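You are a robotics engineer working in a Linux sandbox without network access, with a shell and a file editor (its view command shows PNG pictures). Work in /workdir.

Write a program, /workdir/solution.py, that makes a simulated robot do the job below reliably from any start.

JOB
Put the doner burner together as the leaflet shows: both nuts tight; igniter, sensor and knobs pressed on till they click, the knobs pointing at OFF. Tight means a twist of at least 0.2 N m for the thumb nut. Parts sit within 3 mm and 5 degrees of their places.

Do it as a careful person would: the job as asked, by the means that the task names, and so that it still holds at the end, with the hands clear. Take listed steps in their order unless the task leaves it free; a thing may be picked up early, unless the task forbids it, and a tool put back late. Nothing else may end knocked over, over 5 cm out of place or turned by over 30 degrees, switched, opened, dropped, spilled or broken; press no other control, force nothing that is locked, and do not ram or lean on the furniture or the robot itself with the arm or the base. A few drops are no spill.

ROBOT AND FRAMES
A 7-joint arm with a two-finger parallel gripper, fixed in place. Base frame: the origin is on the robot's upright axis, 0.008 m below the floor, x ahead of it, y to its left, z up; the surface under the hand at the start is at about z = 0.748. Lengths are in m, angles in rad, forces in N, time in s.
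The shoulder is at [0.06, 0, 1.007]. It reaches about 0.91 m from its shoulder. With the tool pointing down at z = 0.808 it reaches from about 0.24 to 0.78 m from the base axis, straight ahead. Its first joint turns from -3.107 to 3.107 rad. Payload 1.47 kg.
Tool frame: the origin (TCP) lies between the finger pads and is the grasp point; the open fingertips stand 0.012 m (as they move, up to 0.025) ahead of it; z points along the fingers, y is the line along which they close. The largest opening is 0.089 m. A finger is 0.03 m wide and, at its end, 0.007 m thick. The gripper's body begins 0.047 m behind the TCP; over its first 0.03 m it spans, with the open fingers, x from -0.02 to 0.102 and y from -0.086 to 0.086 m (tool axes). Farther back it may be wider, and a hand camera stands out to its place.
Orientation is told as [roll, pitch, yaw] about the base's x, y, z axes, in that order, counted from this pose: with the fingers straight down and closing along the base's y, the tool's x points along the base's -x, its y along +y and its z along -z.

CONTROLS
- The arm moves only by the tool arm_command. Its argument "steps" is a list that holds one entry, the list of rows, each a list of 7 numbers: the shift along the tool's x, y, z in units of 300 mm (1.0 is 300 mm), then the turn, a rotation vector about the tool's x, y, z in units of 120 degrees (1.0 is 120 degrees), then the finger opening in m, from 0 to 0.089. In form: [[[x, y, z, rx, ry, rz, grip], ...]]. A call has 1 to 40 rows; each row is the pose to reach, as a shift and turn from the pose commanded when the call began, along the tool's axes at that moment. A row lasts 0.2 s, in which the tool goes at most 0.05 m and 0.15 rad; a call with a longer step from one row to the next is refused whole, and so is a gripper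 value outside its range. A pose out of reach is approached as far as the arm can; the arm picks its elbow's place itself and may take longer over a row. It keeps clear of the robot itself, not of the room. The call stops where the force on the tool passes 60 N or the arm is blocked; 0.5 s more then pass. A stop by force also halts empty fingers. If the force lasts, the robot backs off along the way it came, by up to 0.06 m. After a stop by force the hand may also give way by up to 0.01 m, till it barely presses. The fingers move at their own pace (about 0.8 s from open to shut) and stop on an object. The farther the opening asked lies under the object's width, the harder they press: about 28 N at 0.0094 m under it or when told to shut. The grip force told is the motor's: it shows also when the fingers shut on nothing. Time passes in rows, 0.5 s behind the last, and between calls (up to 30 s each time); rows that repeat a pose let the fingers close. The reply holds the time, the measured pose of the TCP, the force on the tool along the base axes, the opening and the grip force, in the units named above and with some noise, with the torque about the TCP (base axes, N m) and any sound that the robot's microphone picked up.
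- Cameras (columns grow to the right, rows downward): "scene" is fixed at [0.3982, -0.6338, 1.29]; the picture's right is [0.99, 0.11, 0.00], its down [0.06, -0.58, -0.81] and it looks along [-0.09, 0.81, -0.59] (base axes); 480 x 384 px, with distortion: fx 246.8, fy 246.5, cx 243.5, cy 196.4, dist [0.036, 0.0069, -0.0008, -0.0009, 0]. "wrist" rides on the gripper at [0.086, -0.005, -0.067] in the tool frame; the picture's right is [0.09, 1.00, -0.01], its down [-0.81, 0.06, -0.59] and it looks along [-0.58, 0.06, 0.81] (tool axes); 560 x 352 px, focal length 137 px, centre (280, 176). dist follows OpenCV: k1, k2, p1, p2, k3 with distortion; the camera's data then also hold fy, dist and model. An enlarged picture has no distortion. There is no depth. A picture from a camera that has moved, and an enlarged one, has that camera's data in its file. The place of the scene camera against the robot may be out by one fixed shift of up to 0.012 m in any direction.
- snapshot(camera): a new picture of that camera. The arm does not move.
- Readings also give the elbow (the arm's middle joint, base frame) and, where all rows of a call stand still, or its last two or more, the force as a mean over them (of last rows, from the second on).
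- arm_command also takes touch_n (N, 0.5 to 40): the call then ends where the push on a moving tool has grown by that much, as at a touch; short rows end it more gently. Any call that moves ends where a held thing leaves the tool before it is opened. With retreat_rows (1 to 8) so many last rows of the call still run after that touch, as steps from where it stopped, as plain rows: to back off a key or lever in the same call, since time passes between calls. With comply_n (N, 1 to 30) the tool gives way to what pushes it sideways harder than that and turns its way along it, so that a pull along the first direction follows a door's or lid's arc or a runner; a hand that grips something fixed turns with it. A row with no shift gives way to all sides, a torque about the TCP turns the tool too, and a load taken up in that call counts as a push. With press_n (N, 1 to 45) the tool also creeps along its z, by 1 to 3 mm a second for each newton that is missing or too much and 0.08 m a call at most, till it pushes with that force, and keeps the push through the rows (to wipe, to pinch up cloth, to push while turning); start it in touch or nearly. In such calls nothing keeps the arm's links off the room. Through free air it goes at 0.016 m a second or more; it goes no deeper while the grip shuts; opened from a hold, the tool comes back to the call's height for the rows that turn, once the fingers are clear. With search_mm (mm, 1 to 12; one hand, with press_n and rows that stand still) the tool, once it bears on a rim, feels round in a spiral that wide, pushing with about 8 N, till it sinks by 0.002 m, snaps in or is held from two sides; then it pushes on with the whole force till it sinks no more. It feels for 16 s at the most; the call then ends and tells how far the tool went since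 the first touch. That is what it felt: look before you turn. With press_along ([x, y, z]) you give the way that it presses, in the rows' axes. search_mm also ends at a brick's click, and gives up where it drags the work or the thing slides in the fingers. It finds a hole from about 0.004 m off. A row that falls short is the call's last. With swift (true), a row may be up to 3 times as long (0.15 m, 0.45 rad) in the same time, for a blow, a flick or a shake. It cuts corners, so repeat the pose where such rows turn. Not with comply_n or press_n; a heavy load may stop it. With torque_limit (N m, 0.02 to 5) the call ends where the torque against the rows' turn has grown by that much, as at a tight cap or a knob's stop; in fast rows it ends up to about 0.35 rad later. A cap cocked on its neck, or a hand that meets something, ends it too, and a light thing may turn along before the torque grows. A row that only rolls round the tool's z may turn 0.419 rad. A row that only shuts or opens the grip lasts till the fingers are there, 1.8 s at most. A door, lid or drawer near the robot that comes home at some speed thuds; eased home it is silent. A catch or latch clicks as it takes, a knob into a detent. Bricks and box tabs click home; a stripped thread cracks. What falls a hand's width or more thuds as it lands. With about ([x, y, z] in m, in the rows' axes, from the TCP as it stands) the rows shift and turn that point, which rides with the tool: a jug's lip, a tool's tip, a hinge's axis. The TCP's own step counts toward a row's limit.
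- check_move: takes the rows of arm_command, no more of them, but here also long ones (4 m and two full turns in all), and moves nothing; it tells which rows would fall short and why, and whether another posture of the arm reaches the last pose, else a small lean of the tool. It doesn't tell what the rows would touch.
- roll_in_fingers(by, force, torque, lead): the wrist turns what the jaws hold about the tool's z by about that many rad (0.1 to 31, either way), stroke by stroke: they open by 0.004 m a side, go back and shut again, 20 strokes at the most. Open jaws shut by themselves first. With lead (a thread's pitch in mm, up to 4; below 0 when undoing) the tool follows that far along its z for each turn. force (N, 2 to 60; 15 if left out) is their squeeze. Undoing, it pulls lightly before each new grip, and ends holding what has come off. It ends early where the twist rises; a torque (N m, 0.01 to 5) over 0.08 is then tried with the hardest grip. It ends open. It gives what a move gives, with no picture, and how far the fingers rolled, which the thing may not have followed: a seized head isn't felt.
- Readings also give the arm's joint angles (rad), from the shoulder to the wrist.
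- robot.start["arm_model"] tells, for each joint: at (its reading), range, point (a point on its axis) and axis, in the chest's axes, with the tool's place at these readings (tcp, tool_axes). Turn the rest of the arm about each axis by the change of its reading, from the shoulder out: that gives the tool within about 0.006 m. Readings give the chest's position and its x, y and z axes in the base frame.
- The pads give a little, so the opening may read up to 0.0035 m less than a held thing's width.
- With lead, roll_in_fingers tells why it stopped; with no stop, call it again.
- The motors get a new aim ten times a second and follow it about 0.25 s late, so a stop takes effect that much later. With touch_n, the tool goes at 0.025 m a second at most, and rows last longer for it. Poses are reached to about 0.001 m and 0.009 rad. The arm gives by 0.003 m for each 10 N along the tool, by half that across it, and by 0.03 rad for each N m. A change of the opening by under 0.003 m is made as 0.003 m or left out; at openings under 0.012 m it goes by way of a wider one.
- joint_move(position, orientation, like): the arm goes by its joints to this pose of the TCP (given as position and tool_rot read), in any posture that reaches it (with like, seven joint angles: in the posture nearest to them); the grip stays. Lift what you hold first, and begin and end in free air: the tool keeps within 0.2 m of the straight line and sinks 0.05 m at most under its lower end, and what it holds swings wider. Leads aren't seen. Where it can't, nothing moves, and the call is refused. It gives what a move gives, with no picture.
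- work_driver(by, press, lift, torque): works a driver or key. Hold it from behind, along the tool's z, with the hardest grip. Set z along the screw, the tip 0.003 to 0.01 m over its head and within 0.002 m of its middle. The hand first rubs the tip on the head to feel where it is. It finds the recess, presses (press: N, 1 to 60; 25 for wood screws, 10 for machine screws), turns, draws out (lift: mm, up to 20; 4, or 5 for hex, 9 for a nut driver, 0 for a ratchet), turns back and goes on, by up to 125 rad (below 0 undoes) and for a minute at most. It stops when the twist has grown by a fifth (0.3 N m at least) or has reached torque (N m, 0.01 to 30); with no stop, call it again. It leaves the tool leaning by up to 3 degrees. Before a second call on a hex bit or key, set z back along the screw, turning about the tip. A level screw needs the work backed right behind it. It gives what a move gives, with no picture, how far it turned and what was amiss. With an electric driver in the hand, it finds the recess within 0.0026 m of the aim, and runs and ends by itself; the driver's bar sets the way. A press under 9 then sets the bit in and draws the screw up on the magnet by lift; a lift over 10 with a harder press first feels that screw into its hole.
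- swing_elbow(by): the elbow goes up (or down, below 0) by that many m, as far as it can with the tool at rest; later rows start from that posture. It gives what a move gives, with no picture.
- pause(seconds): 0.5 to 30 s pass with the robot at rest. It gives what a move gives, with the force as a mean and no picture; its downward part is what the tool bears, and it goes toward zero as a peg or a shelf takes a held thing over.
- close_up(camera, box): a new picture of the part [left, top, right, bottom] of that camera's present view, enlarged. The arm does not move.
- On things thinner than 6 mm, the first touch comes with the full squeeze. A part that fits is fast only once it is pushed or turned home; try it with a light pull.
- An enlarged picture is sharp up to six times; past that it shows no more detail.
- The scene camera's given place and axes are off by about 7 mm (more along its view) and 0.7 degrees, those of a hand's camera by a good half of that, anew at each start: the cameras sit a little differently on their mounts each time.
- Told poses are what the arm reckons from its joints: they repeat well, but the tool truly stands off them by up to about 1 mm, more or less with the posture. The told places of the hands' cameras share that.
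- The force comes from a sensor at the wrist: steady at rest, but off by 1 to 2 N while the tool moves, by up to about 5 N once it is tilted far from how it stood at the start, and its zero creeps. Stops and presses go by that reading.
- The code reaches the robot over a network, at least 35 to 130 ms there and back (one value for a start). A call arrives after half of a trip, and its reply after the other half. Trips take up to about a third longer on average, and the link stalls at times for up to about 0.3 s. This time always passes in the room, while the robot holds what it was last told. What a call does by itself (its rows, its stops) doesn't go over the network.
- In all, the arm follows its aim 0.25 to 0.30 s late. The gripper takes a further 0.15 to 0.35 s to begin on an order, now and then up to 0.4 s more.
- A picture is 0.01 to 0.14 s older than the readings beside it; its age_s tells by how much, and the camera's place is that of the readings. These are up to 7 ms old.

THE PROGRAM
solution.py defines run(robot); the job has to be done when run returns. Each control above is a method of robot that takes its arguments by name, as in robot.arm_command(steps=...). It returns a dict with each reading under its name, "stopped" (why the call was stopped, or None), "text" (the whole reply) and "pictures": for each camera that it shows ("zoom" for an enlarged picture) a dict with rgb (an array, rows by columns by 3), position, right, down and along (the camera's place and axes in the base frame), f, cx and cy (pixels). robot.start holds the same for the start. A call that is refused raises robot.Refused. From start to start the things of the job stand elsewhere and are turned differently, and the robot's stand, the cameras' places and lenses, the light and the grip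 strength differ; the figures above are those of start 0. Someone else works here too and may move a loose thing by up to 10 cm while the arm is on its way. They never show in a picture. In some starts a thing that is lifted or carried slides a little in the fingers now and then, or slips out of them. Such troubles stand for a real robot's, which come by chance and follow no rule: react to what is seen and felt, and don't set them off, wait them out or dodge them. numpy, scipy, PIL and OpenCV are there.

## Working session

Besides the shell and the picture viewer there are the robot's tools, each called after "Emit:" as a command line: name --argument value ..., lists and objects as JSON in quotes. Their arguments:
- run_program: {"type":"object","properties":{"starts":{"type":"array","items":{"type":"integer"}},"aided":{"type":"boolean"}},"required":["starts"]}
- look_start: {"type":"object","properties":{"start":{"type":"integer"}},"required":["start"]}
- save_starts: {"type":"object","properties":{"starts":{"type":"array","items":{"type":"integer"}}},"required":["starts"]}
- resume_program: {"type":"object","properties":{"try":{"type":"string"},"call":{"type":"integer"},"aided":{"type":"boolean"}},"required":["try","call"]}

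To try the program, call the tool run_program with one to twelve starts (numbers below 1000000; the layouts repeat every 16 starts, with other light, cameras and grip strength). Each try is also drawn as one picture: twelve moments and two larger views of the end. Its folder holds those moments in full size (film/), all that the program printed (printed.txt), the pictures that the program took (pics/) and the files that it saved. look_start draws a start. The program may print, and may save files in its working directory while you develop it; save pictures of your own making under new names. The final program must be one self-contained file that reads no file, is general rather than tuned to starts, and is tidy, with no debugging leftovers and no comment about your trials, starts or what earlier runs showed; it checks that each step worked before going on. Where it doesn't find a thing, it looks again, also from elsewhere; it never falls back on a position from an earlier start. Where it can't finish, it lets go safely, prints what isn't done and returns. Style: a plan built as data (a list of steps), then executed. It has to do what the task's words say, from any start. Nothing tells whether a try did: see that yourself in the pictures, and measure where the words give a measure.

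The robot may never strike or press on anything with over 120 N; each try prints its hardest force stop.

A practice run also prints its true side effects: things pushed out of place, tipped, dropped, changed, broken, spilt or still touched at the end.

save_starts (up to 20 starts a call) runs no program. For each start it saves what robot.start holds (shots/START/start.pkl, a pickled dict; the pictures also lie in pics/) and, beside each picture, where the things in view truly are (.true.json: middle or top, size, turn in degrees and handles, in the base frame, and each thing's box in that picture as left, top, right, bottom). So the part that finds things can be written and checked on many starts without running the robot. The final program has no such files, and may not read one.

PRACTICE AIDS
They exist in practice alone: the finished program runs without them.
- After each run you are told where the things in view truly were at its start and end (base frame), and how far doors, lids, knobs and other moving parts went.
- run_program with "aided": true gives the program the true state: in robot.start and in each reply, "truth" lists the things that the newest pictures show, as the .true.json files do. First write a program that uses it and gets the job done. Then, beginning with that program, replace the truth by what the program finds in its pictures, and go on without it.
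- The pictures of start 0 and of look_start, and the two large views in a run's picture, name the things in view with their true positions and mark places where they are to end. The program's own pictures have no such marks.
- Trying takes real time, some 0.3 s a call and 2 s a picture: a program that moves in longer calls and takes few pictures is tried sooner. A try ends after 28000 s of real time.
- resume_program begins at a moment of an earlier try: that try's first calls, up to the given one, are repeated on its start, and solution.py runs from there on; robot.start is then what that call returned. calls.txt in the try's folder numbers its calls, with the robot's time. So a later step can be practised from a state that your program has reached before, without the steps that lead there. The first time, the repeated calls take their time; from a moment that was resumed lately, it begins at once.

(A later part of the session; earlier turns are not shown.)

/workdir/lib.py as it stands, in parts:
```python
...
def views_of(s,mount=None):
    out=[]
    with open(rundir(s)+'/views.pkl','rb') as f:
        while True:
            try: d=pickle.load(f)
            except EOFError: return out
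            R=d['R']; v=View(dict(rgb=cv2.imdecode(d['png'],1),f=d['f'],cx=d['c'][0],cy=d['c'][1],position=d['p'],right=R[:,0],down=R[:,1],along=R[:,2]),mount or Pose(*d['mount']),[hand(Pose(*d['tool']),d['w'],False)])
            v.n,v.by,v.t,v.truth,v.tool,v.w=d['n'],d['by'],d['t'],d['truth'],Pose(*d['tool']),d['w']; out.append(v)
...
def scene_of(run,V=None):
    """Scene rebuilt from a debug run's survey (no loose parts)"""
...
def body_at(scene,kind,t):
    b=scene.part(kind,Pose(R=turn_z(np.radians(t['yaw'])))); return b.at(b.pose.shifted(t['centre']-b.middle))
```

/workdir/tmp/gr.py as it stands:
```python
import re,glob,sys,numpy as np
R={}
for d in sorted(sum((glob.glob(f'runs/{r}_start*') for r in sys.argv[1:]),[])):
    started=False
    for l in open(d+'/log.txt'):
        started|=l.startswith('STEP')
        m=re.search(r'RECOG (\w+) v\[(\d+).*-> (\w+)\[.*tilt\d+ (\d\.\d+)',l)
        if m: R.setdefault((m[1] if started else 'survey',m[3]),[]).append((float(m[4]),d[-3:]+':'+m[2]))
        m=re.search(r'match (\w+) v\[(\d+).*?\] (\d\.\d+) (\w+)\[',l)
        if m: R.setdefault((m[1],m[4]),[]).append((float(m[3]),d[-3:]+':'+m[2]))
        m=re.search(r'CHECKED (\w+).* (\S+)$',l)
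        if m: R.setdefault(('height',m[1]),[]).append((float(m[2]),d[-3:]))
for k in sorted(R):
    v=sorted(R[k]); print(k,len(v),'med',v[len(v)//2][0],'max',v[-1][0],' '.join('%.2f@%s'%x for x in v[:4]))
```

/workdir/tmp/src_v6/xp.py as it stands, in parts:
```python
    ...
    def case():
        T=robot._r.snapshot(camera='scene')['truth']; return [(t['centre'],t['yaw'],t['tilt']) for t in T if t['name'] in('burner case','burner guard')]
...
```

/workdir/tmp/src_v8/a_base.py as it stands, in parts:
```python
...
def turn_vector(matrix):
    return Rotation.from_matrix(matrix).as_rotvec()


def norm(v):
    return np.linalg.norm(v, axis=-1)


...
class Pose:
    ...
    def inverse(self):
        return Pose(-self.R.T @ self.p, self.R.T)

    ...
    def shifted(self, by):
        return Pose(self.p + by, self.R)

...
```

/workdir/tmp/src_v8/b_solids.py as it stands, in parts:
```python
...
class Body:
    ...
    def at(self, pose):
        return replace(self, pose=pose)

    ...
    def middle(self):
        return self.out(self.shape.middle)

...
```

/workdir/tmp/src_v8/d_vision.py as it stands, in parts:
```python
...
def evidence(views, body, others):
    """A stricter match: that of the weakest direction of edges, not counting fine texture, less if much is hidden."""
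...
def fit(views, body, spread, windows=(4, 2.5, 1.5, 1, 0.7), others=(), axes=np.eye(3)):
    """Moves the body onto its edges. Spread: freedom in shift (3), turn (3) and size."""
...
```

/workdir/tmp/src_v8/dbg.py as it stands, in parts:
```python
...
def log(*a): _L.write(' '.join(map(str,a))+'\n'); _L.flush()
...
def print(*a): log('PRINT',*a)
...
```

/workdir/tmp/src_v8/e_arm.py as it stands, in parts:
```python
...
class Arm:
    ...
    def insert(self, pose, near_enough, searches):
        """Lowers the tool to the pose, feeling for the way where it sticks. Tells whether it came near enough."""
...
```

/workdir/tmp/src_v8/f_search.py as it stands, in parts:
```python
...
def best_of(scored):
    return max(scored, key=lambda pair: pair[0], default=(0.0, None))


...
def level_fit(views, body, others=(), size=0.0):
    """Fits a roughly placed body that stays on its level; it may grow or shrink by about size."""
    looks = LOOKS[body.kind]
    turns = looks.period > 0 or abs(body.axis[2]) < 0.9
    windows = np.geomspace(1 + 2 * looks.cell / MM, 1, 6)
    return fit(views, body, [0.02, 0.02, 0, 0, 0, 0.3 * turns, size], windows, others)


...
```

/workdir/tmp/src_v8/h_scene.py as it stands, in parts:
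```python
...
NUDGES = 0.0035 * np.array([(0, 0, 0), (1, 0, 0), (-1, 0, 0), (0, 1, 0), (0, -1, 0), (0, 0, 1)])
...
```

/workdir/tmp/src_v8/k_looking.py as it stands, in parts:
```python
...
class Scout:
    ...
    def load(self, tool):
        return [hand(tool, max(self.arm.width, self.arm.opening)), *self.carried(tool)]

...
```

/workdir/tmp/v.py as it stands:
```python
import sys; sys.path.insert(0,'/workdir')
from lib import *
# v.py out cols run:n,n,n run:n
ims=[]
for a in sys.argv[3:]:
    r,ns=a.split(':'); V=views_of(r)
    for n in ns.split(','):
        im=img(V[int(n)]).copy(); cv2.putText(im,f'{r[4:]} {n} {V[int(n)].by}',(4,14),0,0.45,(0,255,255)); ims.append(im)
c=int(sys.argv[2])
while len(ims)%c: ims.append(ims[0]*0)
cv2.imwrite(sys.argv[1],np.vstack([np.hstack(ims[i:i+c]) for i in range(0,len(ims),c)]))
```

```bash
cd /workdir; ./sm 037 | cut -c1-130; for d in runs/037*; do echo $d $(grep -o "heard: [a-z, ]*" $d/log.txt | cut -c1-12 | sort | uniq -c | tr '\n' ' '); done; python3 tmp/gr.py 037 | cut -c1-100
```

```text
== /workdir/runs/037_start108 14 steps
PRINT spacer 1: the fingers did not get hold of the spacer
TTTTTTTTTTTTTTTT
== /workdir/runs/037_start109 16 steps
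PRINT tile 1: the arm was stopped (stopped in row 13: the held thing left the tool; the commanded pose is now the measured one)
  SETDOWN tile
PRINT spacer 1: the fingers did not get hold of the spacer
PRINT spacer 1: the arm was stopped (stopped in row 4: the held thing left the tool; the commanded pose is now the measured one)
TTTTTTTTTTTTTTTT
== /workdir/runs/037_start110 13 steps
  SETDOWN tile
TTTTTTFFTTTTTTTF
== /workdir/runs/037_start111 14 steps
PRINT knob 1: the fingers did not get hold of the knob
TTTTTTTTTTTTTTTT
== /workdir/runs/037_start112 13 steps
TTTTFTFFTTTTTTFT
== /workdir/runs/037_start113 14 steps
PRINT tile 1: the tile does not sit in its place
  SETDOWN tile
TTTTTTTTTTTTTFTT
== /workdir/runs/037_start114 13 steps
  SETDOWN tile
TTTTTTTTTTTTTTTT
== /workdir/runs/037_start115 15 steps
PRINT tile 1: the arm was stopped (stopped in row 4: the held thing left the tool; the commanded pose is now the measured one)
PRINT knob 2: the arm was stopped (stopped in row 8: the held thing left the tool; the commanded pose is now the measured one)
  SETDOWN knob
TTTTTTTFTTTTTFTF
== /workdir/runs/037_start116 13 steps
  SETDOWN tile
  SETDOWN tile
TTTTTTTTTTTTTTTT
== /workdir/runs/037_start117 13 steps
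TTTTTFTFTTTTFF
== /workdir/runs/037_start118 13 steps
  SETDOWN tile
TTTTTTTTTTTTTTTT
== /workdir/runs/037_start119 13 steps
  SETDOWN tile
TTTTFTFTTTTFTFTF
runs/037_start108 4 heard: snap
runs/037_start109 4 heard: snap 1 heard: thud
runs/037_start110 4 heard: snap
runs/037_start111 4 heard: snap
runs/037_start112 4 heard: snap
runs/037_start113 4 heard: snap
runs/037_start114 4 heard: snap
runs/037_start115 4 heard: snap 1 heard: thud
runs/037_start116 4 heard: snap
runs/037_start117 3 heard: snap 1 heard: snap
runs/037_start118 4 heard: snap
runs/037_start119 4 heard: snap
('calibrate_on', 'case') 12 med 0.76 max 0.76 0.68@114:25 0.73@116:25 0.74@111:25 0.75@109:25
('check', 'guard') 12 med 0.91 max 0.97 0.82@108:117 0.83@116:118 0.85@118:112 0.90@111:121
('check', 'igniter') 12 med 1.17 max 1.25 1.03@111:87 1.09@115:82 1.10@118:78 1.12@108:76
('check', 'knob') 24 med 1.12 max 1.17 0.79@111:157 0.95@114:149 0.98@111:169 1.01@118:144
('check', 'nut') 48 med 0.96 max 1.02 0.68@118:132 0.76@118:120 0.78@114:137 0.82@114:129
('check', 'sensor') 12 med 1.08 max 1.13 1.00@118:87 1.05@111:96 1.05@114:89 1.05@115:91
('check', 'spacer') 24 med 1.05 max 1.11 0.97@113:105 0.97@115:108 0.98@112:98 0.98@118:96
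('check', 'tile') 49 med 0.98 max 1.12 0.79@112:64 0.85@111:52 0.88@111:60 0.90@112:56
('height', 'guard') 12 med 22.0 max 22.4 21.30@114 21.80@118 21.80@119 21.90@116
('height', 'igniter') 12 med 3.5 max 4.2 3.50@108 3.50@109 3.50@110 3.50@111
('height', 'knob') 24 med 7.0 max 8.7 5.30@114 5.80@117 6.50@110 7.00@108
('height', 'nut') 48 med 36.4 max 40.1 26.80@114 28.90@112 29.30@114 29.40@109
('height', 'sensor') 12 med 3.5 max 4.6 3.50@108 3.50@109 3.50@110 3.50@111
('height', 'spacer') 24 med -0.0 max 1.9 0.00@108 0.00@109 0.00@110 -0.00@110
('height', 'tile') 48 med 0.0 max 1.7 -0.60@114 0.00@108 0.00@109 -0.00@109
('inspect', 'guard') 12 med 1.12 max 1.22 0.89@114:109 0.95@111:116 0.97@108:112 1.05@110:107
('inspect', 'igniter') 13 med 0.93 max 1.11 0.74@111:79 0.81@111:82 0.82@115:77 0.86@112:67
('inspect', 'knob') 34 med 1.07 max 1.17 0.08@111:161 0.34@115:167 0.45@115:161 0.46@115:156
('inspect', 'nut') 25 med 0.99 max 1.04 0.69@114:117 0.90@116:121 0.93@118:115 0.94@109:133
('inspect', 'sensor') 12 med 1.03 max 1.12 0.89@117:80 0.93@108:80 0.95@115:86 0.96@111:91
('inspect', 'spacer') 30 med 1.05 max 1.1 0.00@109:103 0.00@109:114 0.18@108:101 0.88@111:108
('inspect', 'tile') 59 med 0.99 max 1.11 0.77@110:57 0.78@111:45 0.79@114:39 0.81@112:51
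('pick', 'guard') 12 med 0.81 max 0.86 0.75@113:118 0.77@109:127 0.77@115:113 0.77@118:109
('pick', 'igniter') 12 med 0.8 max 0.87 0.70@112:69 0.70@115:79 0.75@117:73 0.79@113:84
('pick', 'knob') 27 med 0.88 max 0.9 0.70@111:154 0.83@111:166 0.84@113:159 0.85@115:171
('pick', 'nut') 24 med 0.85 max 0.87 0.81@115:121 0.83@108:122 0.83@110:117 0.83@114:122
('pick', 'sensor') 12 med 0.87 max 0.89 0.81@118:84 0.84@112:78 0.84@116:90 0.85@108:82
('pick', 'spacer') 27 med 0.92 max 0.93 0.83@112:95 0.87@113:102 0.88@109:108 0.88@115:97
('pick', 'tile') 59 med 0.91 max 0.93 0.72@111:47 0.74@113:48 0.78@114:41 0.82@111:73
('sight_case', 'case') 414 med 0.73 max 0.88 0.52@112:88 0.53@112:124 0.53@118:123 0.56@110:94
('sight_held', 'guard') 12 med 0.74 max 0.77 0.62@115:115 0.67@116:117 0.67@118:111 0.73@108:116
('sight_held', 'igniter') 12 med 0.79 max 0.83 0.50@117:75 0.75@118:77 0.77@108:75 0.77@114:79
('sight_held', 'knob') 25 med 0.91 max 0.94 0.80@111:156 0.85@111:168 0.86@116:149 0.89@115:172
('sight_held', 'nut') 24 med 0.86 max 0.88 0.67@115:123 0.70@109:137 0.74@110:119 0.76@113:128
('sight_held', 'sensor') 12 med 0.85 max 0.88 0.79@116:92 0.79@117:84 0.82@111:95 0.83@115:90
('sight_held', 'spacer') 24 med 0.8 max 0.89 0.65@117:93 0.66@113:104 0.72@118:95 0.74@108:108
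('sight_held', 'tile') 62 med 0.87 max 0.93 0.77@108:67 0.77@113:70 0.78@115:65 0.80@115:73
('sight_rest', 'guard') 12 med 0.63 max 0.8 0.56@109:102 0.58@108:92 0.59@109:98 0.61@109:98
('sight_rest', 'rest') 8 med 0.71 max 0.74 0.46@113:45 0.61@108:92 0.64@115:44 0.69@111:151
('survey', 'guard') 5 med 1.03 max 1.19 0.79@114:29 0.97@108:29 1.03@116:29 1.12@112:29
('survey', 'igniter') 12 med 0.93 max 1.17 0.80@115:35 0.82@112:33 0.84@111:43 0.86@118:35
('survey', 'knob') 11 med 1.07 max 1.16 0.95@118:31 0.95@119:29 1.06@108:33 1.06@113:31
('survey', 'nut') 1 med 1.0 max 1.0 1.00@115:31
('survey', 'sensor') 12 med 0.99 max 1.09 0.85@117:35 0.92@108:35 0.92@115:33 0.95@111:41
('survey', 'spacer') 1 med 1.03 max 1.03 1.03@114:33
('survey', 'tile') 10 med 0.75 max 1.09 0.48@111:33 0.50@111:37 0.57@111:31 0.64@111:39
```

```bash
cd /workdir && grep -E "STEP|sight_case" runs/037_start119/log.txt | awk '{print $1,$2,$3,$4,$5,$6,$7,$8}' | awk '/STEP/{s=$0;next} {print s, $0}' | cut -c1-100 | awk 'NR%2'; python3 - <<'E'
import re,glob,numpy as np
for d in sorted(glob.glob('/workdir/runs/037*'))+sorted(glob.glob('/workdir/runs/035*')):
    st=''
    for l in open(d+'/log.txt'):
        if l.startswith('STEP'): st=l[5:14]
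        m=re.search(r't(\S+) (\S+) .* F \[(.*?)\]',l)
        if m:
            F=np.array(m[3].split(),float)
            if 'pick' in m[2] and np.linalg.norm(F)>5 or 'turn' not in m[2] and 'snap' not in m[2] and 'click' not in m[2] and np.hypot(*F[:2])>7: print(d[-3:],st,m[1],m[2],F)
E
```

```text
STEP tile 1 cpu52     match sight_case v[38] 0.66 case[0.6582 0.2044 0.7902] yaw-83
STEP tile 2 cpu54     match sight_case v[50] 0.70 case[0.6579 0.204 0.7902] yaw-83
STEP tile 3 cpu58     match sight_case v[58] 0.79 case[0.658 0.2035 0.7902] yaw-83
STEP tile 4 cpu60     match sight_case v[66] 0.63 case[0.6571 0.2038 0.7902] yaw-83
STEP igniter cpu62      match sight_case v[74] 0.78 case[0.6577 0.2043 0.7902] yaw-83
STEP igniter cpu62      match sight_case v[79] 0.80 case[0.6578 0.204 0.7902] yaw-83
STEP sensor cpu65      match sight_case v[87] 0.81 case[0.6575 0.2037 0.7902] yaw-83
STEP spacer 1 cpu68     match sight_case v[92] 0.72 case[0.6587 0.2045 0.7902] yaw-83
STEP spacer 2 cpu71     match sight_case v[100] 0.69 case[0.6581 0.2034 0.7902] yaw-83
STEP guard cpu74      match sight_case v[108] 0.68 case[0.6592 0.2039 0.7902] yaw-84
STEP nut 1 cpu87     match sight_case v[116] 0.71 case[0.6592 0.205 0.7902] yaw-84
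STEP nut 1 cpu87     match sight_case v[121] 0.68 case[0.6595 0.2053 0.7902] yaw-84
STEP nut 2 cpu91     match sight_case v[128] 0.65 case[0.6586 0.2045 0.7902] yaw-84
STEP nut 2 cpu91     match sight_case v[133] 0.64 case[0.6577 0.2044 0.7902] yaw-83
STEP knob 1 cpu95     match sight_case v[140] 0.74 case[0.6596 0.2051 0.7902] yaw-84
STEP knob 1 cpu95     match sight_case v[145] 0.76 case[0.6582 0.2087 0.7902] yaw-84
STEP knob 2 cpu100     match sight_case v[153] 0.71 case[0.6578 0.2083 0.7902] yaw-84
115 nut 2 cpu 866.7 lower<insert [-1.4 -8.   3.9]
115 knob 1 cp 1132.1 lower<insert [-7.2 -9.5  6. ]
104 tile 4 cp 447.8 lower<insert [-2.   7.8  7.1]
107 nut 2 cpu 927.6 lower<insert [3.5 8.1 4.6]
```

```bash
cd /workdir && grep -E "RECOG" runs/037_start111/log.txt | head -9 | cut -c1-140; ./ctx 037_start113 "does not sit" 14 0 1 170 | grep -v fly_over; grep -E "RECOG.*knob" runs/037_start115/log.txt | tail -9 | cut -c1-140; python3 tmp/v.py tmp/o.png 3 037_start111:29,39,79 037_start113:42 037_start114:117 037_start115:158,161,164,167
```

```text
  RECOG inspect v[29, 30] tile[0.5557 0.4307 0.7409] yaw60 tilt0 -> tile[0.5565 0.4296 0.7409] yaw61 tilt0 0.75 
  RECOG inspect v[31, 32] tile[0.5438 0.0546 0.7409] yaw-3 tilt0 -> tile[0.5548 0.0531 0.7748] yaw-85 tilt46 0.57 
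  RECOG inspect v[33, 34] tile[ 0.5322 -0.196   0.7409] yaw176 tilt0 -> tile[ 0.5376 -0.1978  0.7666] yaw87 tilt3 0.48 
  RECOG inspect v[35, 36] tile[ 0.5449 -0.0286  0.7409] yaw87 tilt0 -> tile[ 0.5674 -0.0462  0.7778] yaw70 tilt75 0.69 
  RECOG inspect v[37, 38] tile[ 0.5322 -0.163   0.7409] yaw86 tilt0 -> tile[ 0.5481 -0.1861  0.7797] yaw64 tilt35 0.50 
  RECOG inspect v[39, 40] tile[ 0.5406 -0.0882  0.7409] yaw86 tilt0 -> tile[ 0.5611 -0.1347  0.7731] yaw69 tilt73 0.64 
  RECOG inspect v[41, 42] sensor[ 0.6609 -0.4234  0.7666] yaw0 tilt0 -> sensor[ 0.6597 -0.4239  0.7682] yaw-0 tilt0 0.95 
  RECOG inspect v[43, 44] igniter[ 0.6317 -0.4612  0.7671] yaw-0 tilt0 -> igniter[ 0.6313 -0.4613  0.7692] yaw-0 tilt1 0.84 
  RECOG inspect v[45, 46] tile[0.5476 0.1961 0.7409] yaw69 tilt0 -> tile[0.5475 0.1974 0.7438] yaw69 tilt2 0.78 
 match sight_case v[40] 0.72 case[0.6533 0.352 0.7782] yaw-88 tilt0 
 match sight_held v[41] 0.86 tile[0.6824 0.463 0.857 ] yaw92 tilt2 
 t166.4 go<settle [0.6818 0.4536 0.8191] y-1.54 l0.44 q3 -0.12 q7 -1.28 F [-0.1 0.1 -0.5] T [-0.02 -0.03 -0.01] w42.0 26
 t167.2 go<settle [0.681 0.4549 0.8199] y-1.54 l0.44 q3 -0.12 q7 -1.28 F [-0.1 -0.1 -0.4] T [-0.01 -0.02 0. ] w42.0 26
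 t168.6 lower<insert [0.681 0.455 0.8111] y-1.54 l0.44 q3 -0.11 q7 -1.29 F [ 0.1 0.1 -0.2] T [-0.02 0. 0. ] w42.0 26
 t169.8 grip<let_go [0.681 0.455 0.8111] y-1.54 l0.44 q3 -0.11 q7 -1.29 F [ 0. 0.1 -0. ] T [-0.02 -0.01 0. ] w49.2 0
 t170.8 let_go<put_in [0.6811 0.4543 0.8277] y-1.54 l0.44 q3 -0.11 q7 -1.28 F [-0.2 0.1 0.1] T [-0.02 -0.03 -0.03] w49.2 0
 match sight_case v[44] 0.72 case[0.6531 0.3519 0.7782] yaw-88 tilt0 
 RECOG check v[42, 43] tile[0.681 0.4639 0.7837] yaw92 tilt0 -> tile[0.6813 0.4635 0.7861] yaw92 tilt1 0.96 
PRINT tile 1: the tile does not sit in its place
  RECOG inspect v[156, 157] knob[ 0.5627 -0.2381  0.7635] yaw-129 tilt6 -> knob[ 0.5308 -0.2583  0.7653] yaw40 tilt118 0.46 
  RECOG inspect v[159, 160] knob[ 0.5337 -0.263   0.7692] yaw-41 tilt130 -> knob[ 0.5331 -0.2586  0.7671] yaw105 tilt88 0.74 
  RECOG inspect v[161, 162] knob[ 0.6254 -0.064   0.8143] yaw-173 tilt130 -> knob[ 0.6353 -0.0498  0.8118] yaw29 tilt139 0.45 
  RECOG inspect v[163, 164] knob[ 0.7073 -0.1419  0.8187] yaw24 tilt130 -> knob[ 0.7277 -0.1091  0.8403] yaw-75 tilt98 0.54 
  RECOG inspect v[165, 166] knob[ 0.7058 -0.0988  0.8058] yaw92 tilt0 -> knob[ 0.7264 -0.1025  0.8329] yaw91 tilt98 0.51 
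  RECOG inspect v[167, 168] knob[ 0.6317 -0.2097  0.7614] yaw21 tilt130 -> knob[ 0.6202 -0.2219  0.779 ] yaw167 tilt174 0.34 
  RECOG inspect v[169, 170] knob[ 0.5873 -0.0048  0.7692] yaw36 tilt130 -> knob[0.6236 0.0057 0.8095] yaw-86 tilt126 0.49 
  RECOG inspect v[173, 174] knob[ 0.4797 -0.2168  0.7681] yaw-29 tilt20 -> knob[ 0.4805 -0.2136  0.7624] yaw-31 tilt0 1.07 
  RECOG check v[178, 179] knob[ 0.6439 -0.1465  0.8128] yaw-86 tilt0 -> knob[ 0.6441 -0.1465  0.8128] yaw-86 tilt0 1.02 
```

View /workdir/tmp/o.png

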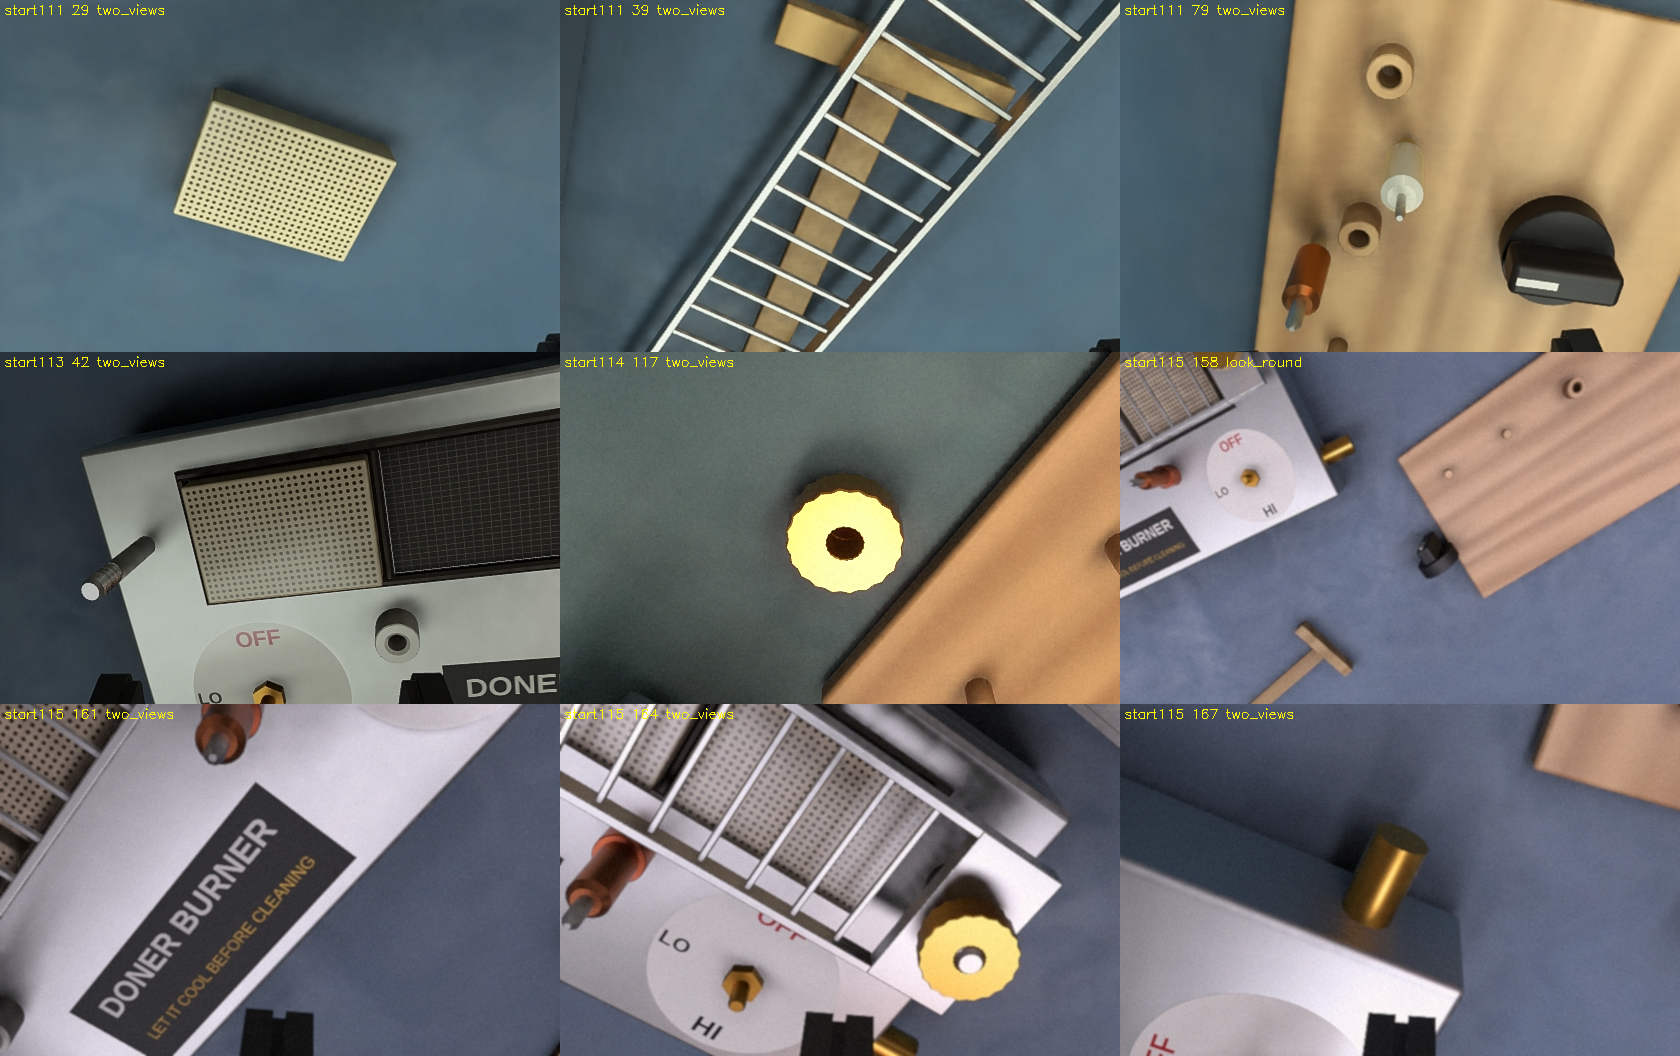

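```bash
cd /workdir && cat src/g_eye.py; sed -n '1,/^def evidence/p' src/d_vision.py; grep -n "def scene_of" -A16 lib.py; grep -n "def views_of" -A14 lib.py
```

```text
# ---------------------------------------------------------------- the hand camera

BESIDE_FINGERS, UNDER_FINGERS = 0.21, 0.48     # how far a line of sight slants from the tool's z
CALIBRATION_VIEWS = [   # distance, turn round the case, lean, opening
    (0.32, 0, 0, 0.08), (0.21, -1.2, 0, 0.07), (0.21, -2.3, 0, 0.055), (0.21, 0, 0.45, 0.03),
    (0.21, 1.2, 0, 0.04), (0.21, 2.3, 0, 0.06), (0.18, 0, 0, WIDE_OPEN)]


class Eye:
    def __init__(self, arm):
        self.arm = arm
        self.whole = View(arm.robot.snapshot(camera="wrist")["pictures"]["wrist"])
        self.seat = arm.pose.inverse() * self.whole.told
        self.mount = Pose()

    def viewpoint(self, target, distance, side=0.0, slant=BESIDE_FINGERS, lean=0.0):
        """A tool pose that shows the target from that distance; side turns the hand round it."""
        R = attitude(bearing(target - SHOULDER) - np.pi + side, outward(target, lean))
        sight = np.array([-np.sin(slant), 0, np.cos(slant)])
        return leaned(Pose(target - R @ (self.seat.p + distance * sight), R), target, MOST_STRETCH - 0.01)

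    def close_up(self, target, width, height=None):
        """An enlarged picture that covers so many m round the target."""
        whole, arm = self.whole, self.arm
        whole.pose = arm.pose * self.seat * self.mount
        full = np.array([whole.width, whole.height])
        share = np.clip((np.array([width, height or width]) / whole.pixel_size(target) / full).max(), 1 / 6, 0.9)
        half = full * share / 2
        middle = np.clip(whole.project(target), half, full - half)
        box = np.round([*(middle - half), *(middle + half)]).astype(int).tolist()
        picture = arm.robot.close_up(camera="wrist", box=box)["pictures"]["zoom"]
        return View(picture, self.mount, [hand(arm.pose, arm.width, whole=False)])

    def finger_view(self):
        arm = self.arm
        view = self.close_up(arm.pose.out([0, 0, 0.012]), 0.12, 0.06)
        view.blockers = []
        return view, Body("fingers", finger_outline(arm.width), arm.pose)

    def calibrate(self, case, views, finger_views):
        """Fits the camera's mount together with the case's pose and size. Gives the case."""
        x = np.zeros(13)
        spread = np.array([0.05, 0.05, 0.05, 0, 0, 0.2, 0.1] + [0.004, 0.004, 0.008, 0.01, 0.01, 0.01])

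        def mount(y):
            return Pose(y[7:10], turn(y[10:]))

        for window in (14, 12, 10, 8, 6, 5, 4, 3, 2, 2, 1.5, 1, 1):
            pairs = [(view, None) for view in views] + (finger_views if window <= 2 else [])
            found = []
            for view, fingers in pairs:
                view.pose = view.told * mount(x)
                found.append(find_edges(view, fingers or displaced(case, x), window * MM))

            def errors_of(y):
                return np.concatenate([edge_errors(view, fingers or displaced(case, y), edges, view.told * mount(y))
                                       for (view, fingers), edges in zip(pairs, found)])

            x = robust_solve(errors_of, x, found, window * MM, spread)
        self.mount = mount(x)
        return displaced(case, x)


# ---------------------------------------------------------------- pictures and shape fitting

class View:
    """A picture with its camera; mount corrects the camera's told pose."""

    def __init__(self, picture, mount=Pose(), blockers=()):
        self.rgb = np.asarray(picture["rgb"], np.float32)
        self.height, self.width = self.rgb.shape[:2]
        self.f, self.centre = picture["f"], np.array([picture["cx"], picture["cy"]]) - 0.5
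        axes = np.column_stack([picture["right"], picture["down"], picture["along"]])
        self.told = Pose(np.array(picture["position"], float), Rotation.from_matrix(axes).as_matrix())
        self.pose = self.told * mount
        self.blockers = list(blockers)
        self.layers = {}

    def project(self, points, pose=None):
        q = (pose or self.pose).into(points)
        return self.centre + self.f * q[..., :2] / np.maximum(q[..., 2:], 1e-4)

    def onto_level(self, pixels, z):
        flat = (np.asarray(pixels, float) - self.centre) / self.f
        rays = np.concatenate([flat, np.ones_like(flat[..., :1])], -1) @ self.pose.R.T
        return self.pose.p + rays * (z - self.pose.p[2]) / np.minimum(rays[..., 2:], -1e-3)

    def holds(self, pixels, border=1):
        return ((pixels >= border) & (pixels <= [self.width - 1 - border, self.height - 1 - border])).all(-1)

    def sees(self, points, others=()):
        seen = self.holds(self.project(points), 2)
        for body in [*self.blockers, *others]:
            seen &= ~body.hides(points, self.pose.p)
        return seen

    def pixel_size(self, points):
        return np.maximum(self.pose.into(points)[..., 2], 0.02) / self.f

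    def layer(self, blur):
        """Brightness and two colour differences, blurred."""
        blur = 0.7 * 1.5 ** max(0, round(np.log(max(blur, 0.1) / 0.7) / np.log(1.5)))
        if blur not in self.layers:
            mix = np.array([[0.33, 0.34, 0.33], [1.0, 0.0, -1.0], [0.6, -1.2, 0.6]], np.float32)
            self.layers[blur] = cv2.GaussianBlur(self.rgb @ mix.T, (0, 0), blur)
        return self.layers[blur], blur


def sample(image, pixels):
    """Bilinear look-up at pixels of any array shape (..., 2)."""
    flat = pixels.reshape(-1, 2).astype(np.float32)
    padded = np.vstack([flat, np.zeros((-len(flat) % 512 or 512, 2), np.float32)]).reshape(-1, 512, 2)
    values = cv2.remap(image, padded, None, cv2.INTER_LINEAR, borderMode=cv2.BORDER_REPLICATE)
    return values.reshape(-1, *image.shape[2:])[:len(flat)].reshape(*pixels.shape[:-1], *image.shape[2:])


@dataclass
class Edges:
    """The visible edge samples of a body in one view, and where the picture shows them."""
    local: np.ndarray
    pixels: np.ndarray
    normals: np.ndarray
    signs: np.ndarray
    sizes: np.ndarray
    found: np.ndarray = None
    weights: np.ndarray = None


def expected_edges(view, body, others=()):
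    samples = body.shape.visible_edges(body.into(view.pose.p))
    samples = samples[view.sees(body.out(samples[:, :3]), others)]
    points = body.out(samples[:, :3])
    pixels = view.project(points)
    along = unit(view.project(body.out(samples[:, :3] + 0.1 * samples[:, 3:6])) - pixels)
    normals = np.column_stack([along[:, 1], -along[:, 0]])
    return Edges(samples[:, :3], pixels, normals, samples[:, 6], view.pixel_size(points))


def colour_step(image, spots, gap, signs):
    """The size of the colour step of the wanted sign across the spots: plain and as a contrast."""
    ahead, behind = sample(image, spots + gap), sample(image, spots - gap)
    step = ahead - behind
    size = np.sqrt(np.einsum("...i,...i", step, step)) * (step[..., 0] * signs >= 0)
    return size, size / (40 + (ahead[..., 0] + behind[..., 0]) / 2)


def clearness(contrast):
    return contrast ** 2 / (contrast ** 2 + 0.05 ** 2)


def find_edges(view, body, window, others=()):
    """Looks up to window (m) to either side of each expected edge sample."""
    edges = expected_edges(view, body, others)
    if len(edges.local) == 0:
        return replace(edges, found=edges.pixels, weights=np.zeros(0))
    reach = np.maximum(window / edges.sizes, 1.5)
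    image, blur = view.layer(np.median(reach) / 8)
    grid = np.linspace(-1.0, 1.0, 25)
    normals = edges.normals[:, None]
    spots = edges.pixels[:, None] + (reach[:, None] * grid)[..., None] * normals
    gap = (0.5 + 0.8 * blur) * normals
    size, contrast = colour_step(image, spots, gap, edges.signs[:, None])
    left, middle, right = size[:, :-2], size[:, 1:-1], size[:, 2:]
    merit = ((middle >= left) & (middle > right)) * np.sqrt(contrast[:, 1:-1]) * np.exp(-grid[1:-1] ** 2)
    rows, best = np.arange(len(merit)), merit.argmax(1)
    a, b, c = left[rows, best], middle[rows, best], right[rows, best]
    offset = grid[best + 1] + np.clip((c - a) / (2 * (2 * b - a - c) + 1e-9), -0.5, 0.5) * (grid[1] - grid[0])
    edges.found = edges.pixels + (offset * reach)[:, None] * edges.normals
    edges.weights = clearness(contrast[rows, best + 1]) * (merit[rows, best] > 0) * view.holds(edges.found)
    return edges


def edge_errors(view, body, edges, camera=None):
    moved = view.project(body.out(edges.local), camera) - edges.found
    return (moved * edges.normals).sum(1) * edges.sizes


def robust_solve(errors_of, x, found, window, spread, rounds=4):
    """A Gauss-Newton step with Cauchy weights; spread is how far each unknown may be from zero."""
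    weights = np.concatenate([edges.weights for edges in found])
    tolerance = np.maximum(0.3 * window, 0.4 * np.concatenate([edges.sizes for edges in found]))
    errors = errors_of(x)
    jacobian = np.column_stack([(errors_of(x + d) - errors) / 1e-5 for d in 1e-5 * np.eye(len(x))])
    prior = 1 / np.maximum(spread, 1e-9) ** 2
    move = np.zeros(len(x))
    for _ in range(rounds):
        w = weights / (1 + ((errors + jacobian @ move) / tolerance) ** 2) / (3 * tolerance) ** 2
        move = -np.linalg.solve((jacobian.T * w) @ jacobian + np.diag(prior),
                                jacobian.T @ (w * errors) + prior * x)
    return x + move


def displaced(body, x, axes=np.eye(3)):
    """The body shifted by x[:3], turned about its middle by x[3:6] and grown by x[6]."""
    pose = body.pose.turned(axes @ x[3:6], body.middle).shifted(axes @ x[:3])
    return replace(body, pose=pose, scale=body.scale * (1 + x[6]))


def confirmed_edges(view, body, others):
    """The body's edges, weighted by how well the view shows them just where they should be."""
    edges = find_edges(view, body, 0.8 * MM, others)
    edges.weights *= np.exp(-(edge_errors(view, body, edges) / np.maximum(0.6 * MM, edges.sizes)) ** 2)
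    return edges


def match(views, body, others=()):
    """The share of the body's expected edges that the views show."""
    hits = np.concatenate([confirmed_edges(view, body, others).weights for view in views])
    return hits.sum() / (len(hits) + 5)


def evidence(views, body, others):
72:def scene_of(run,V=None):
73-    """Scene rebuilt from a debug run's survey (no loose parts)"""
74-    import os
75-    V=V or views_of(run); mount=V[-1].told.inverse()*V[-1].pose
76-    S=[v for v in V if v.by=='sweep'][:15]; C=[v for v in V if v.by in('get_bearings','calibrate_on')][:7]
77-    for v in S+C: v.pose=v.told*mount
78-    fn=f'/workdir/tmp/scene_{rundir(run).split("/")[-1]}.pkl'
79-    if os.path.exists(fn): tone,p,R,sc,rest=pickle.load(open(fn,'rb'))
80-    else:
81-        sheet=Sheet(S,0.742,0.004); ahead=sheet.seen&(norm(sheet.points[...,:2]-[0.55,0])<0.35); tone=np.median(sheet.tones[ahead],0)*[0,1,1]
82-        _,case=find_large('case',S,0.742,tone,[0.97,1.03],lambda p:norm((p-SHOULDER)[...,:2])<0.85)
83-        case=fit(C,case,[.05,.05,.05,0,0,.2,.1],(14,12,10,8,6,5,4,3,2,2,1.5,1,1)); p,R,sc,rest=case.pose.p,case.pose.R,case.scale,None
84-    old=Scene.large
85-    if rest is not None: Scene.large=lambda s,k,*a:rest[k] and Body(k,SHAPES[k],Pose(*rest[k][:2]),rest[k][2])
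86-    scene=Scene(S,tone,Body('case',SHAPES['case'],Pose(p,R),sc)); Scene.large=old
87-    pickle.dump((tone,p,R,sc,{k:b and (b.pose.p,b.pose.R,b.scale) for k,b in (('board',scene.board),('rest',scene.rest))}),open(fn,'wb'))
88-    return scene
52:def views_of(s,mount=None):
53-    out=[]
54-    with open(rundir(s)+'/views.pkl','rb') as f:
55-        while True:
56-            try: d=pickle.load(f)
57-            except EOFError: return out
58-            R=d['R']; v=View(dict(rgb=cv2.imdecode(d['png'],1),f=d['f'],cx=d['c'][0],cy=d['c'][1],position=d['p'],right=R[:,0],down=R[:,1],along=R[:,2]),mount or Pose(*d['mount']),[hand(Pose(*d['tool']),d['w'],False)])
59-            v.n,v.by,v.t,v.truth,v.tool,v.w=d['n'],d['by'],d['t'],d['truth'],Pose(*d['tool']),d['w']; out.append(v)
60-NAMES={'burner tile':'tile','spacer':'spacer','thumb nut':'nut','gas knob':'knob','spark igniter':'igniter','flame sensor':'sensor','parts board':'board','burner guard':'guard','guard rest':'rest','burner case':'case','burner leaflet':'leaflet'}
61-def truths(V): return list({(t['name'],*t['centre']):t for v in V for t in v.truth or []}.values())
62-def mosaic(V,z,cell=0.002,bodies=()):
63-    global tones
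64-    old=tones; tones=lambda v,b:cv2.GaussianBlur(v.rgb,(0,0),b); S=Sheet(V,z,cell); tones=old
65-    im=S.tones[:,:,::-1].astype('u1').copy()
66-    for b in bodies:
```

```bash
cd /workdir && cat > tmp/q.py <<'E'
import sys; sys.path.insert(0,'/workdir/tmp')
from b17 import *
import json,glob
def one(d):
    run=d.split('/')[-1]; V=views_of(run); sc=scene_of(run,V); n=int(run.split('start')[1])%16
    T=json.load(open(f'shots/{n}/pics/000_scene.true.json')); T=T if isinstance(T,list) else T.get('things',T)
    c=[t for t in T if t['name']=='burner case'][0]; m=V[-1].told.inverse()*V[-1].pose
    out=f"{run[9:]} scale {sc.scale:.3f}/{max(c['size'])/0.384:.3f} dc {(sc.case.middle-c['centre'])*1000} mount {m.p*1000} {np.degrees(turn_vector(m.R))}"
    # per-view disagreement for loose tiles
    S=[]
    for l in open(d+'/log.txt'):
        k=re.search(r'RECOG inspect v\[(\d+), (\d+)\].*-> (tile)\[(.*?)\] yaw(\S+) tilt(\d+) (\S+)',l)
        if k and int(k[6])<3 and float(k[7])>0.72:
            vs=[V[int(k[1])],V[int(k[2])]]; b=body_at(sc,'tile',dict(centre=np.array(k[4].split(),float),yaw=float(k[5])))
            f=fit(vs,b,[.01,.01,.01,0,0,.1,.05],(2,1.5,1,1,.7,.7))
            one_=[fit([v],f,[.01,.01,0,0,0,.1,0],(1.5,1,.7,.7)) for v in vs]
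            S.append([float(k[7])*100,(f.scale/sc.scale-1)*100,(f.bottom-sc.table_z)*1000,norm(one_[0].middle-one_[1].middle)*1000,evidence(vs,f,[])/.85*100,np.mean([evidence([v],o,[]) for v,o in zip(vs,one_)])/.85*100])
    return out+f" tile {np.mean(S,0)}"
with Pool(2) as p:
    for o in p.imap(one,sorted(glob.glob('runs/03[57]_start*'))): print(o)
E
python3 tmp/q.py
```

```text
100 scale 1.008/1.008 dc [ 0.2 -0.5 -0.3] mount [-2.8  0.5 10.6] [ 0.3  0.  -0.4] tile [99.5 -0.2  6.9  0.2 97.2 96.4]
101 scale 0.969/0.969 dc [ 0.2 -0.1 -1.3] mount [-1.4  0.5 -0.9] [0.  0.1 0.1] tile [100.8  -0.4   0.8   0.2 101.2 103.2]
102 scale 1.047/1.044 dc [ 1.1 -1.7 -2. ] mount [ 2.7 -0.9 -5.3] [ 0.  -0.3  0.5] tile [95.  -0.5  8.4  0.2 99.2 97.7]
103 scale 0.957/0.953 dc [ 0.9 -0.7 -1. ] mount [-0.1 -0.7  2.2] [-0.1 -0.  -0.5] tile [100.5  -0.2   0.8   0.3 100.  103.2]
104 scale 0.968/0.964 dc [ 0.4 -0.1 -1.5] mount [ 2.6 -1.5 -2. ] [ 0.4 -0.1  0.5] tile [ 91.6  -0.5   1.2   0.5  91.8 100.2]
105 scale 0.993/0.992 dc [ 1.3 -0.5  0.3] mount [-2.5 -0.3  5.5] [-0.3  0.2  0.1] tile [102.8  -0.3   0.9   0.2 103.8 103.7]
106 scale 1.040/1.042 dc [ 1.  -1.6 -0. ] mount [ 2.   0.6 -6.1] [0.1 0.1 0.4] tile [98.9 -0.1  0.4  0.2 99.7 99.8]
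107 scale 1.029/1.026 dc [ 0.5 -0.4 -1.4] mount [-0.2 -1.5  3.4] [-0.3 -0.2 -0.1] tile [101.8  -0.4   1.4   0.2 102.   99.8]
96 scale 0.953/0.951 dc [-0.2 -0.8 -1.7] mount [ 1.5 -0.9 -0.1] [ 0.   0.1 -0.2] tile [ 89.9  -0.7   7.9   0.5  89.3 101.2]
97 scale 0.939/0.938 dc [ 0.9 -1.3 -1.4] mount [-0.3 -6.   8.2] [0.  0.  0.1] tile [99.6 -0.1  0.8  0.2 98.8 98.2]
98 scale 1.064/1.065 dc [ 0.  -0.4 -0.6] mount [1.  1.8 0.5] [0.  0.5 0.1] tile [96.9 -0.1  0.7  0.3 92.8 94.3]
99 scale 1.007/1.005 dc [-0.4 -1.  -1.5] mount [ 1.4 -0.9  6.3] [ 0.3  0.  -0.5] tile [ 93.4  -0.7   1.8   0.3  99.9 101.2]
108 scale 1.043/1.039 dc [ 0.8 -1.5 -1.2] mount [ 3.3  0.1 -5.4] [ 0.3 -0.4 -0. ] tile [94.4 -0.4  1.6  0.2 97.2 94. ]
109 scale 1.028/1.026 dc [ 0.4 -0.8 -0.3] mount [3.9 1.6 2.8] [-0.2  0.2  0.3] tile [100.3  -0.3   9.1   0.1 101.5  99.8]
110 scale 1.012/1.008 dc [ 0.8  0.  -2.4] mount [-0.6 -0.7 -4.2] [ 0.6 -0.2  0. ] tile [ 95.4  -0.7   1.6   0.2 103.3 102.8]
111 scale 0.977/0.974 dc [ 0.4 -0.1 -2.4] mount [-3.7 -4.6  0.4] [-0.3  0.4 -0.1] tile [82.8 -0.6  1.9  0.3 93.  95.2]
112 scale 0.952/0.951 dc [-0.2 -0.8 -1.3] mount [-2.6  1.  -8.2] [-0.7 -0.2 -0.3] tile [88.2 -0.9  1.8  0.3 94.6 97.8]
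113 scale 0.939/0.938 dc [ 0.5 -0.9 -0.8] mount [-1.2  0.8  2.3] [-0.3 -0.1  0.2] tile [101.4  -0.3   6.9   0.2 103.  101.6]
114 scale 1.061/1.065 dc [ 0.4 -1.1 -0.9] mount [-0.2  1.4 -8.5] [ 0.5  0.7 -0.6] tile [97.8 -0.2 -0.   0.4 94.7 98.6]
115 scale 1.004/1.005 dc [ 0.3 -0.7 -1.1] mount [ 0.8 -0.2 -6.6] [-0.1  0.2 -0.4] tile [98.  -0.2 10.   0.1 99.6 97.5]
116 scale 1.007/1.008 dc [ 1.5 -1.5  0.7] mount [-0.9 -1.1 -0.7] [-0.1 -0.   0.1] tile [99.7 -0.1  0.4  0.2 97.9 97.2]
117 scale 0.969/0.969 dc [-0.2 -0.9 -1. ] mount [-2.3  2.2  6. ] [-0.1  0.1  0.2] tile [104.   -0.1   0.6   0.2 103.  103.5]
118 scale 1.047/1.044 dc [ 1.4 -1.5 -1.4] mount [ 0.5 -6.2  1.8] [ 0.2 -0.3  0. ] tile [94.8 -0.2  1.2  0.2 96.1 99.2]
119 scale 0.954/0.953 dc [ 1.4 -1.1 -0.8] mount [ 1.5 -1.  15.5] [-0.2  0.3 -0.4] tile [102.4  -0.2   0.5   0.2 102.8 102.4]
```

```bash
cd /workdir && cat > tmp/q.py <<'E'
import sys; sys.path.insert(0,'/workdir/tmp')
from b17 import *
import json,glob
def one(d):
    run=d.split('/')[-1]; V=views_of(run); sc=scene_of(run,V); out=[]
    for l in open(d+'/log.txt'):
        k=re.search(r'RECOG check v\[(\d+), (\d+)\] (tile)\[(.*?)\] yaw(\S+) .*-> tile\[(.*?)\] yaw(\S+) tilt(\d+) (\S+)',l)
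        if k:
            vs=[V[int(k[1])],V[int(k[2])]]; g=np.array(k[4].split(),float); b=body_at(sc,'tile',dict(centre=g,yaw=float(k[5])))
            o=[sc.case]
            e,f=best_of((evidence(vs,f,o)/.85,f) for s in NUDGES[:5] for f in [level_fit(vs,b.at(b.pose.shifted(s)),o)])
            z=fit(vs,f,[.01,.01,.003,0,0,.1,0],(2,1.5,1,1),o)
            h=(float(k[6].split()[2])-g[2])*1000
            if h>1 or e<0.8 or int(k[8])>1: out.append(f"{run[9:]}:{k[1]} logged h {h:.1f} tilt {k[8]} {k[9]} seated {e:.2f} zfree {(z.middle[2]-g[2])*1000:.1f} {evidence(vs,z,o)/.85:.2f} base {norm(vs[0].pose.p-vs[1].pose.p):.3f}")
    return out
with Pool(2) as p:
    for o in p.imap(one,sorted(glob.glob('runs/03[57]_start*'))):
        for l in o: print(l)
E
python3 tmp/q.py; cat tmp/ov.py
```

```text
100:42 logged h 1.1 tilt 1 0.99 seated 0.83 zfree 0.9 0.94 base 0.125
102:44 logged h 0.8 tilt 1 0.91 seated 0.79 zfree 0.6 0.89 base 0.137
102:60 logged h 0.0 tilt 0 0.80 seated 0.75 zfree 0.1 0.74 base 0.138
102:76 logged h 1.3 tilt 1 0.82 seated 0.63 zfree 0.6 0.70 base 0.137
103:40 logged h 1.2 tilt 2 0.95 seated 0.82 zfree 0.9 0.85 base 0.129
104:61 logged h 2.4 tilt 2 0.90 seated 0.81 zfree 1.3 0.84 base 0.134
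104:69 logged h 0.0 tilt 0 0.74 seated 0.69 zfree 0.7 0.69 base 0.134
104:79 logged h 0.0 tilt 0 0.80 seated 0.75 zfree -0.1 0.73 base 0.135
106:60 logged h 1.2 tilt 2 1.00 seated 0.82 zfree 1.7 0.86 base 0.135
107:44 logged h 0.8 tilt 0 0.94 seated 0.73 zfree 0.8 0.94 base 0.130
107:60 logged h 0.7 tilt 0 0.98 seated 0.77 zfree 0.7 0.97 base 0.131
107:76 logged h 1.3 tilt 1 1.02 seated 0.93 zfree 0.7 1.02 base 0.131
96:58 logged h 1.0 tilt 1 0.95 seated 0.66 zfree 0.9 0.95 base 0.132
99:44 logged h 0.7 tilt 1 0.95 seated 0.78 zfree 0.6 0.93 base 0.128
99:72 logged h 1.0 tilt 1 0.95 seated 0.88 zfree 0.9 0.92 base 0.129
108:68 logged h 1.1 tilt 1 0.95 seated 0.75 zfree 1.0 0.92 base 0.136
110:54 logged h 1.0 tilt 0 0.93 seated 0.71 zfree 1.0 0.93 base 0.136
111:52 logged h 0.0 tilt 0 0.85 seated 0.79 zfree 0.4 0.79 base 0.136
111:60 logged h 1.0 tilt 1 0.88 seated 0.81 zfree 1.0 0.81 base 0.137
111:68 logged h 0.7 tilt 1 0.92 seated 0.74 zfree 0.7 0.89 base 0.136
112:40 logged h 1.6 tilt 1 0.91 seated 0.80 zfree 1.5 0.90 base 0.135
112:64 logged h 1.6 tilt 1 0.79 seated 0.73 zfree 0.1 0.73 base 0.136
113:42 logged h 2.4 tilt 1 0.96 seated 0.75 zfree 1.6 0.87 base 0.127
118:58 logged h 0.9 tilt 1 0.97 seated 0.65 zfree 0.8 0.94 base 0.140
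"""ov.py run:n ... overlay of recognise's result on the view pair starting at n"""
import sys; sys.path.insert(0,'/workdir/tmp')
from b17 import *
rows=[]
for a in sys.argv[1:]:
    run,n=a.split(':'); n=int(n); V=views_of(run); scene=scene_of(run,V)
    m=[re.search(r'RECOG \w+ v\[%d, (\d+)\] (\w+)\[(.*?)\] yaw(\S+)'%n,l) for l in open(f'runs/{run}/log.txt')]; m=next(x for x in m if x)
    vs=[V[n],V[int(m[1])]]; kind=m[2]; p=np.array(m[3].split(),float); t=setup(scene,vs,kind,p); g=body_at(scene,kind,dict(centre=p,yaw=float(m[4])))
    sc,r=scene.recognise(vs,g); print(sc); print(a,t,r and (r.middle*1000,match(vs,r)),'table',scene.table_z)
    rows.append(np.hstack([sq(draw(v,[r or g],k=2,crop=2.6*g.radius+0.02),380) for v in vs]))
if len(rows)%2: rows.append(rows[0]*0)
cv2.imwrite('tmp/o.png',np.vstack([np.hstack(rows[i:i+2]) for i in range(0,len(rows),2)]))
```

```bash
cd /workdir && python3 tmp/ov.py 037_start114:117 037_start111:79 037_start118:132 037_start111:157 2>&1 | cut -c1-150
```

```text
0.6932392369592832
037_start114:117 None (array([ 628.2, -339.2,  745.2]), np.float32(0.6001084)) table 0.7377976365270641
0.7363886385778637
037_start111:79 None (array([ 630.6, -461.6,  767.1]), np.float32(0.636527)) table 0.7350309212320649
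0.6839011337830687
037_start118:132 None (array([741.8, -10.5, 837.6]), np.float32(0.626063)) table 0.7449541456645223
0.7914485299041318
037_start111:157 None (array([642.3,  59.9, 799.6]), np.float32(0.7586139)) table 0.7350309212320649
```

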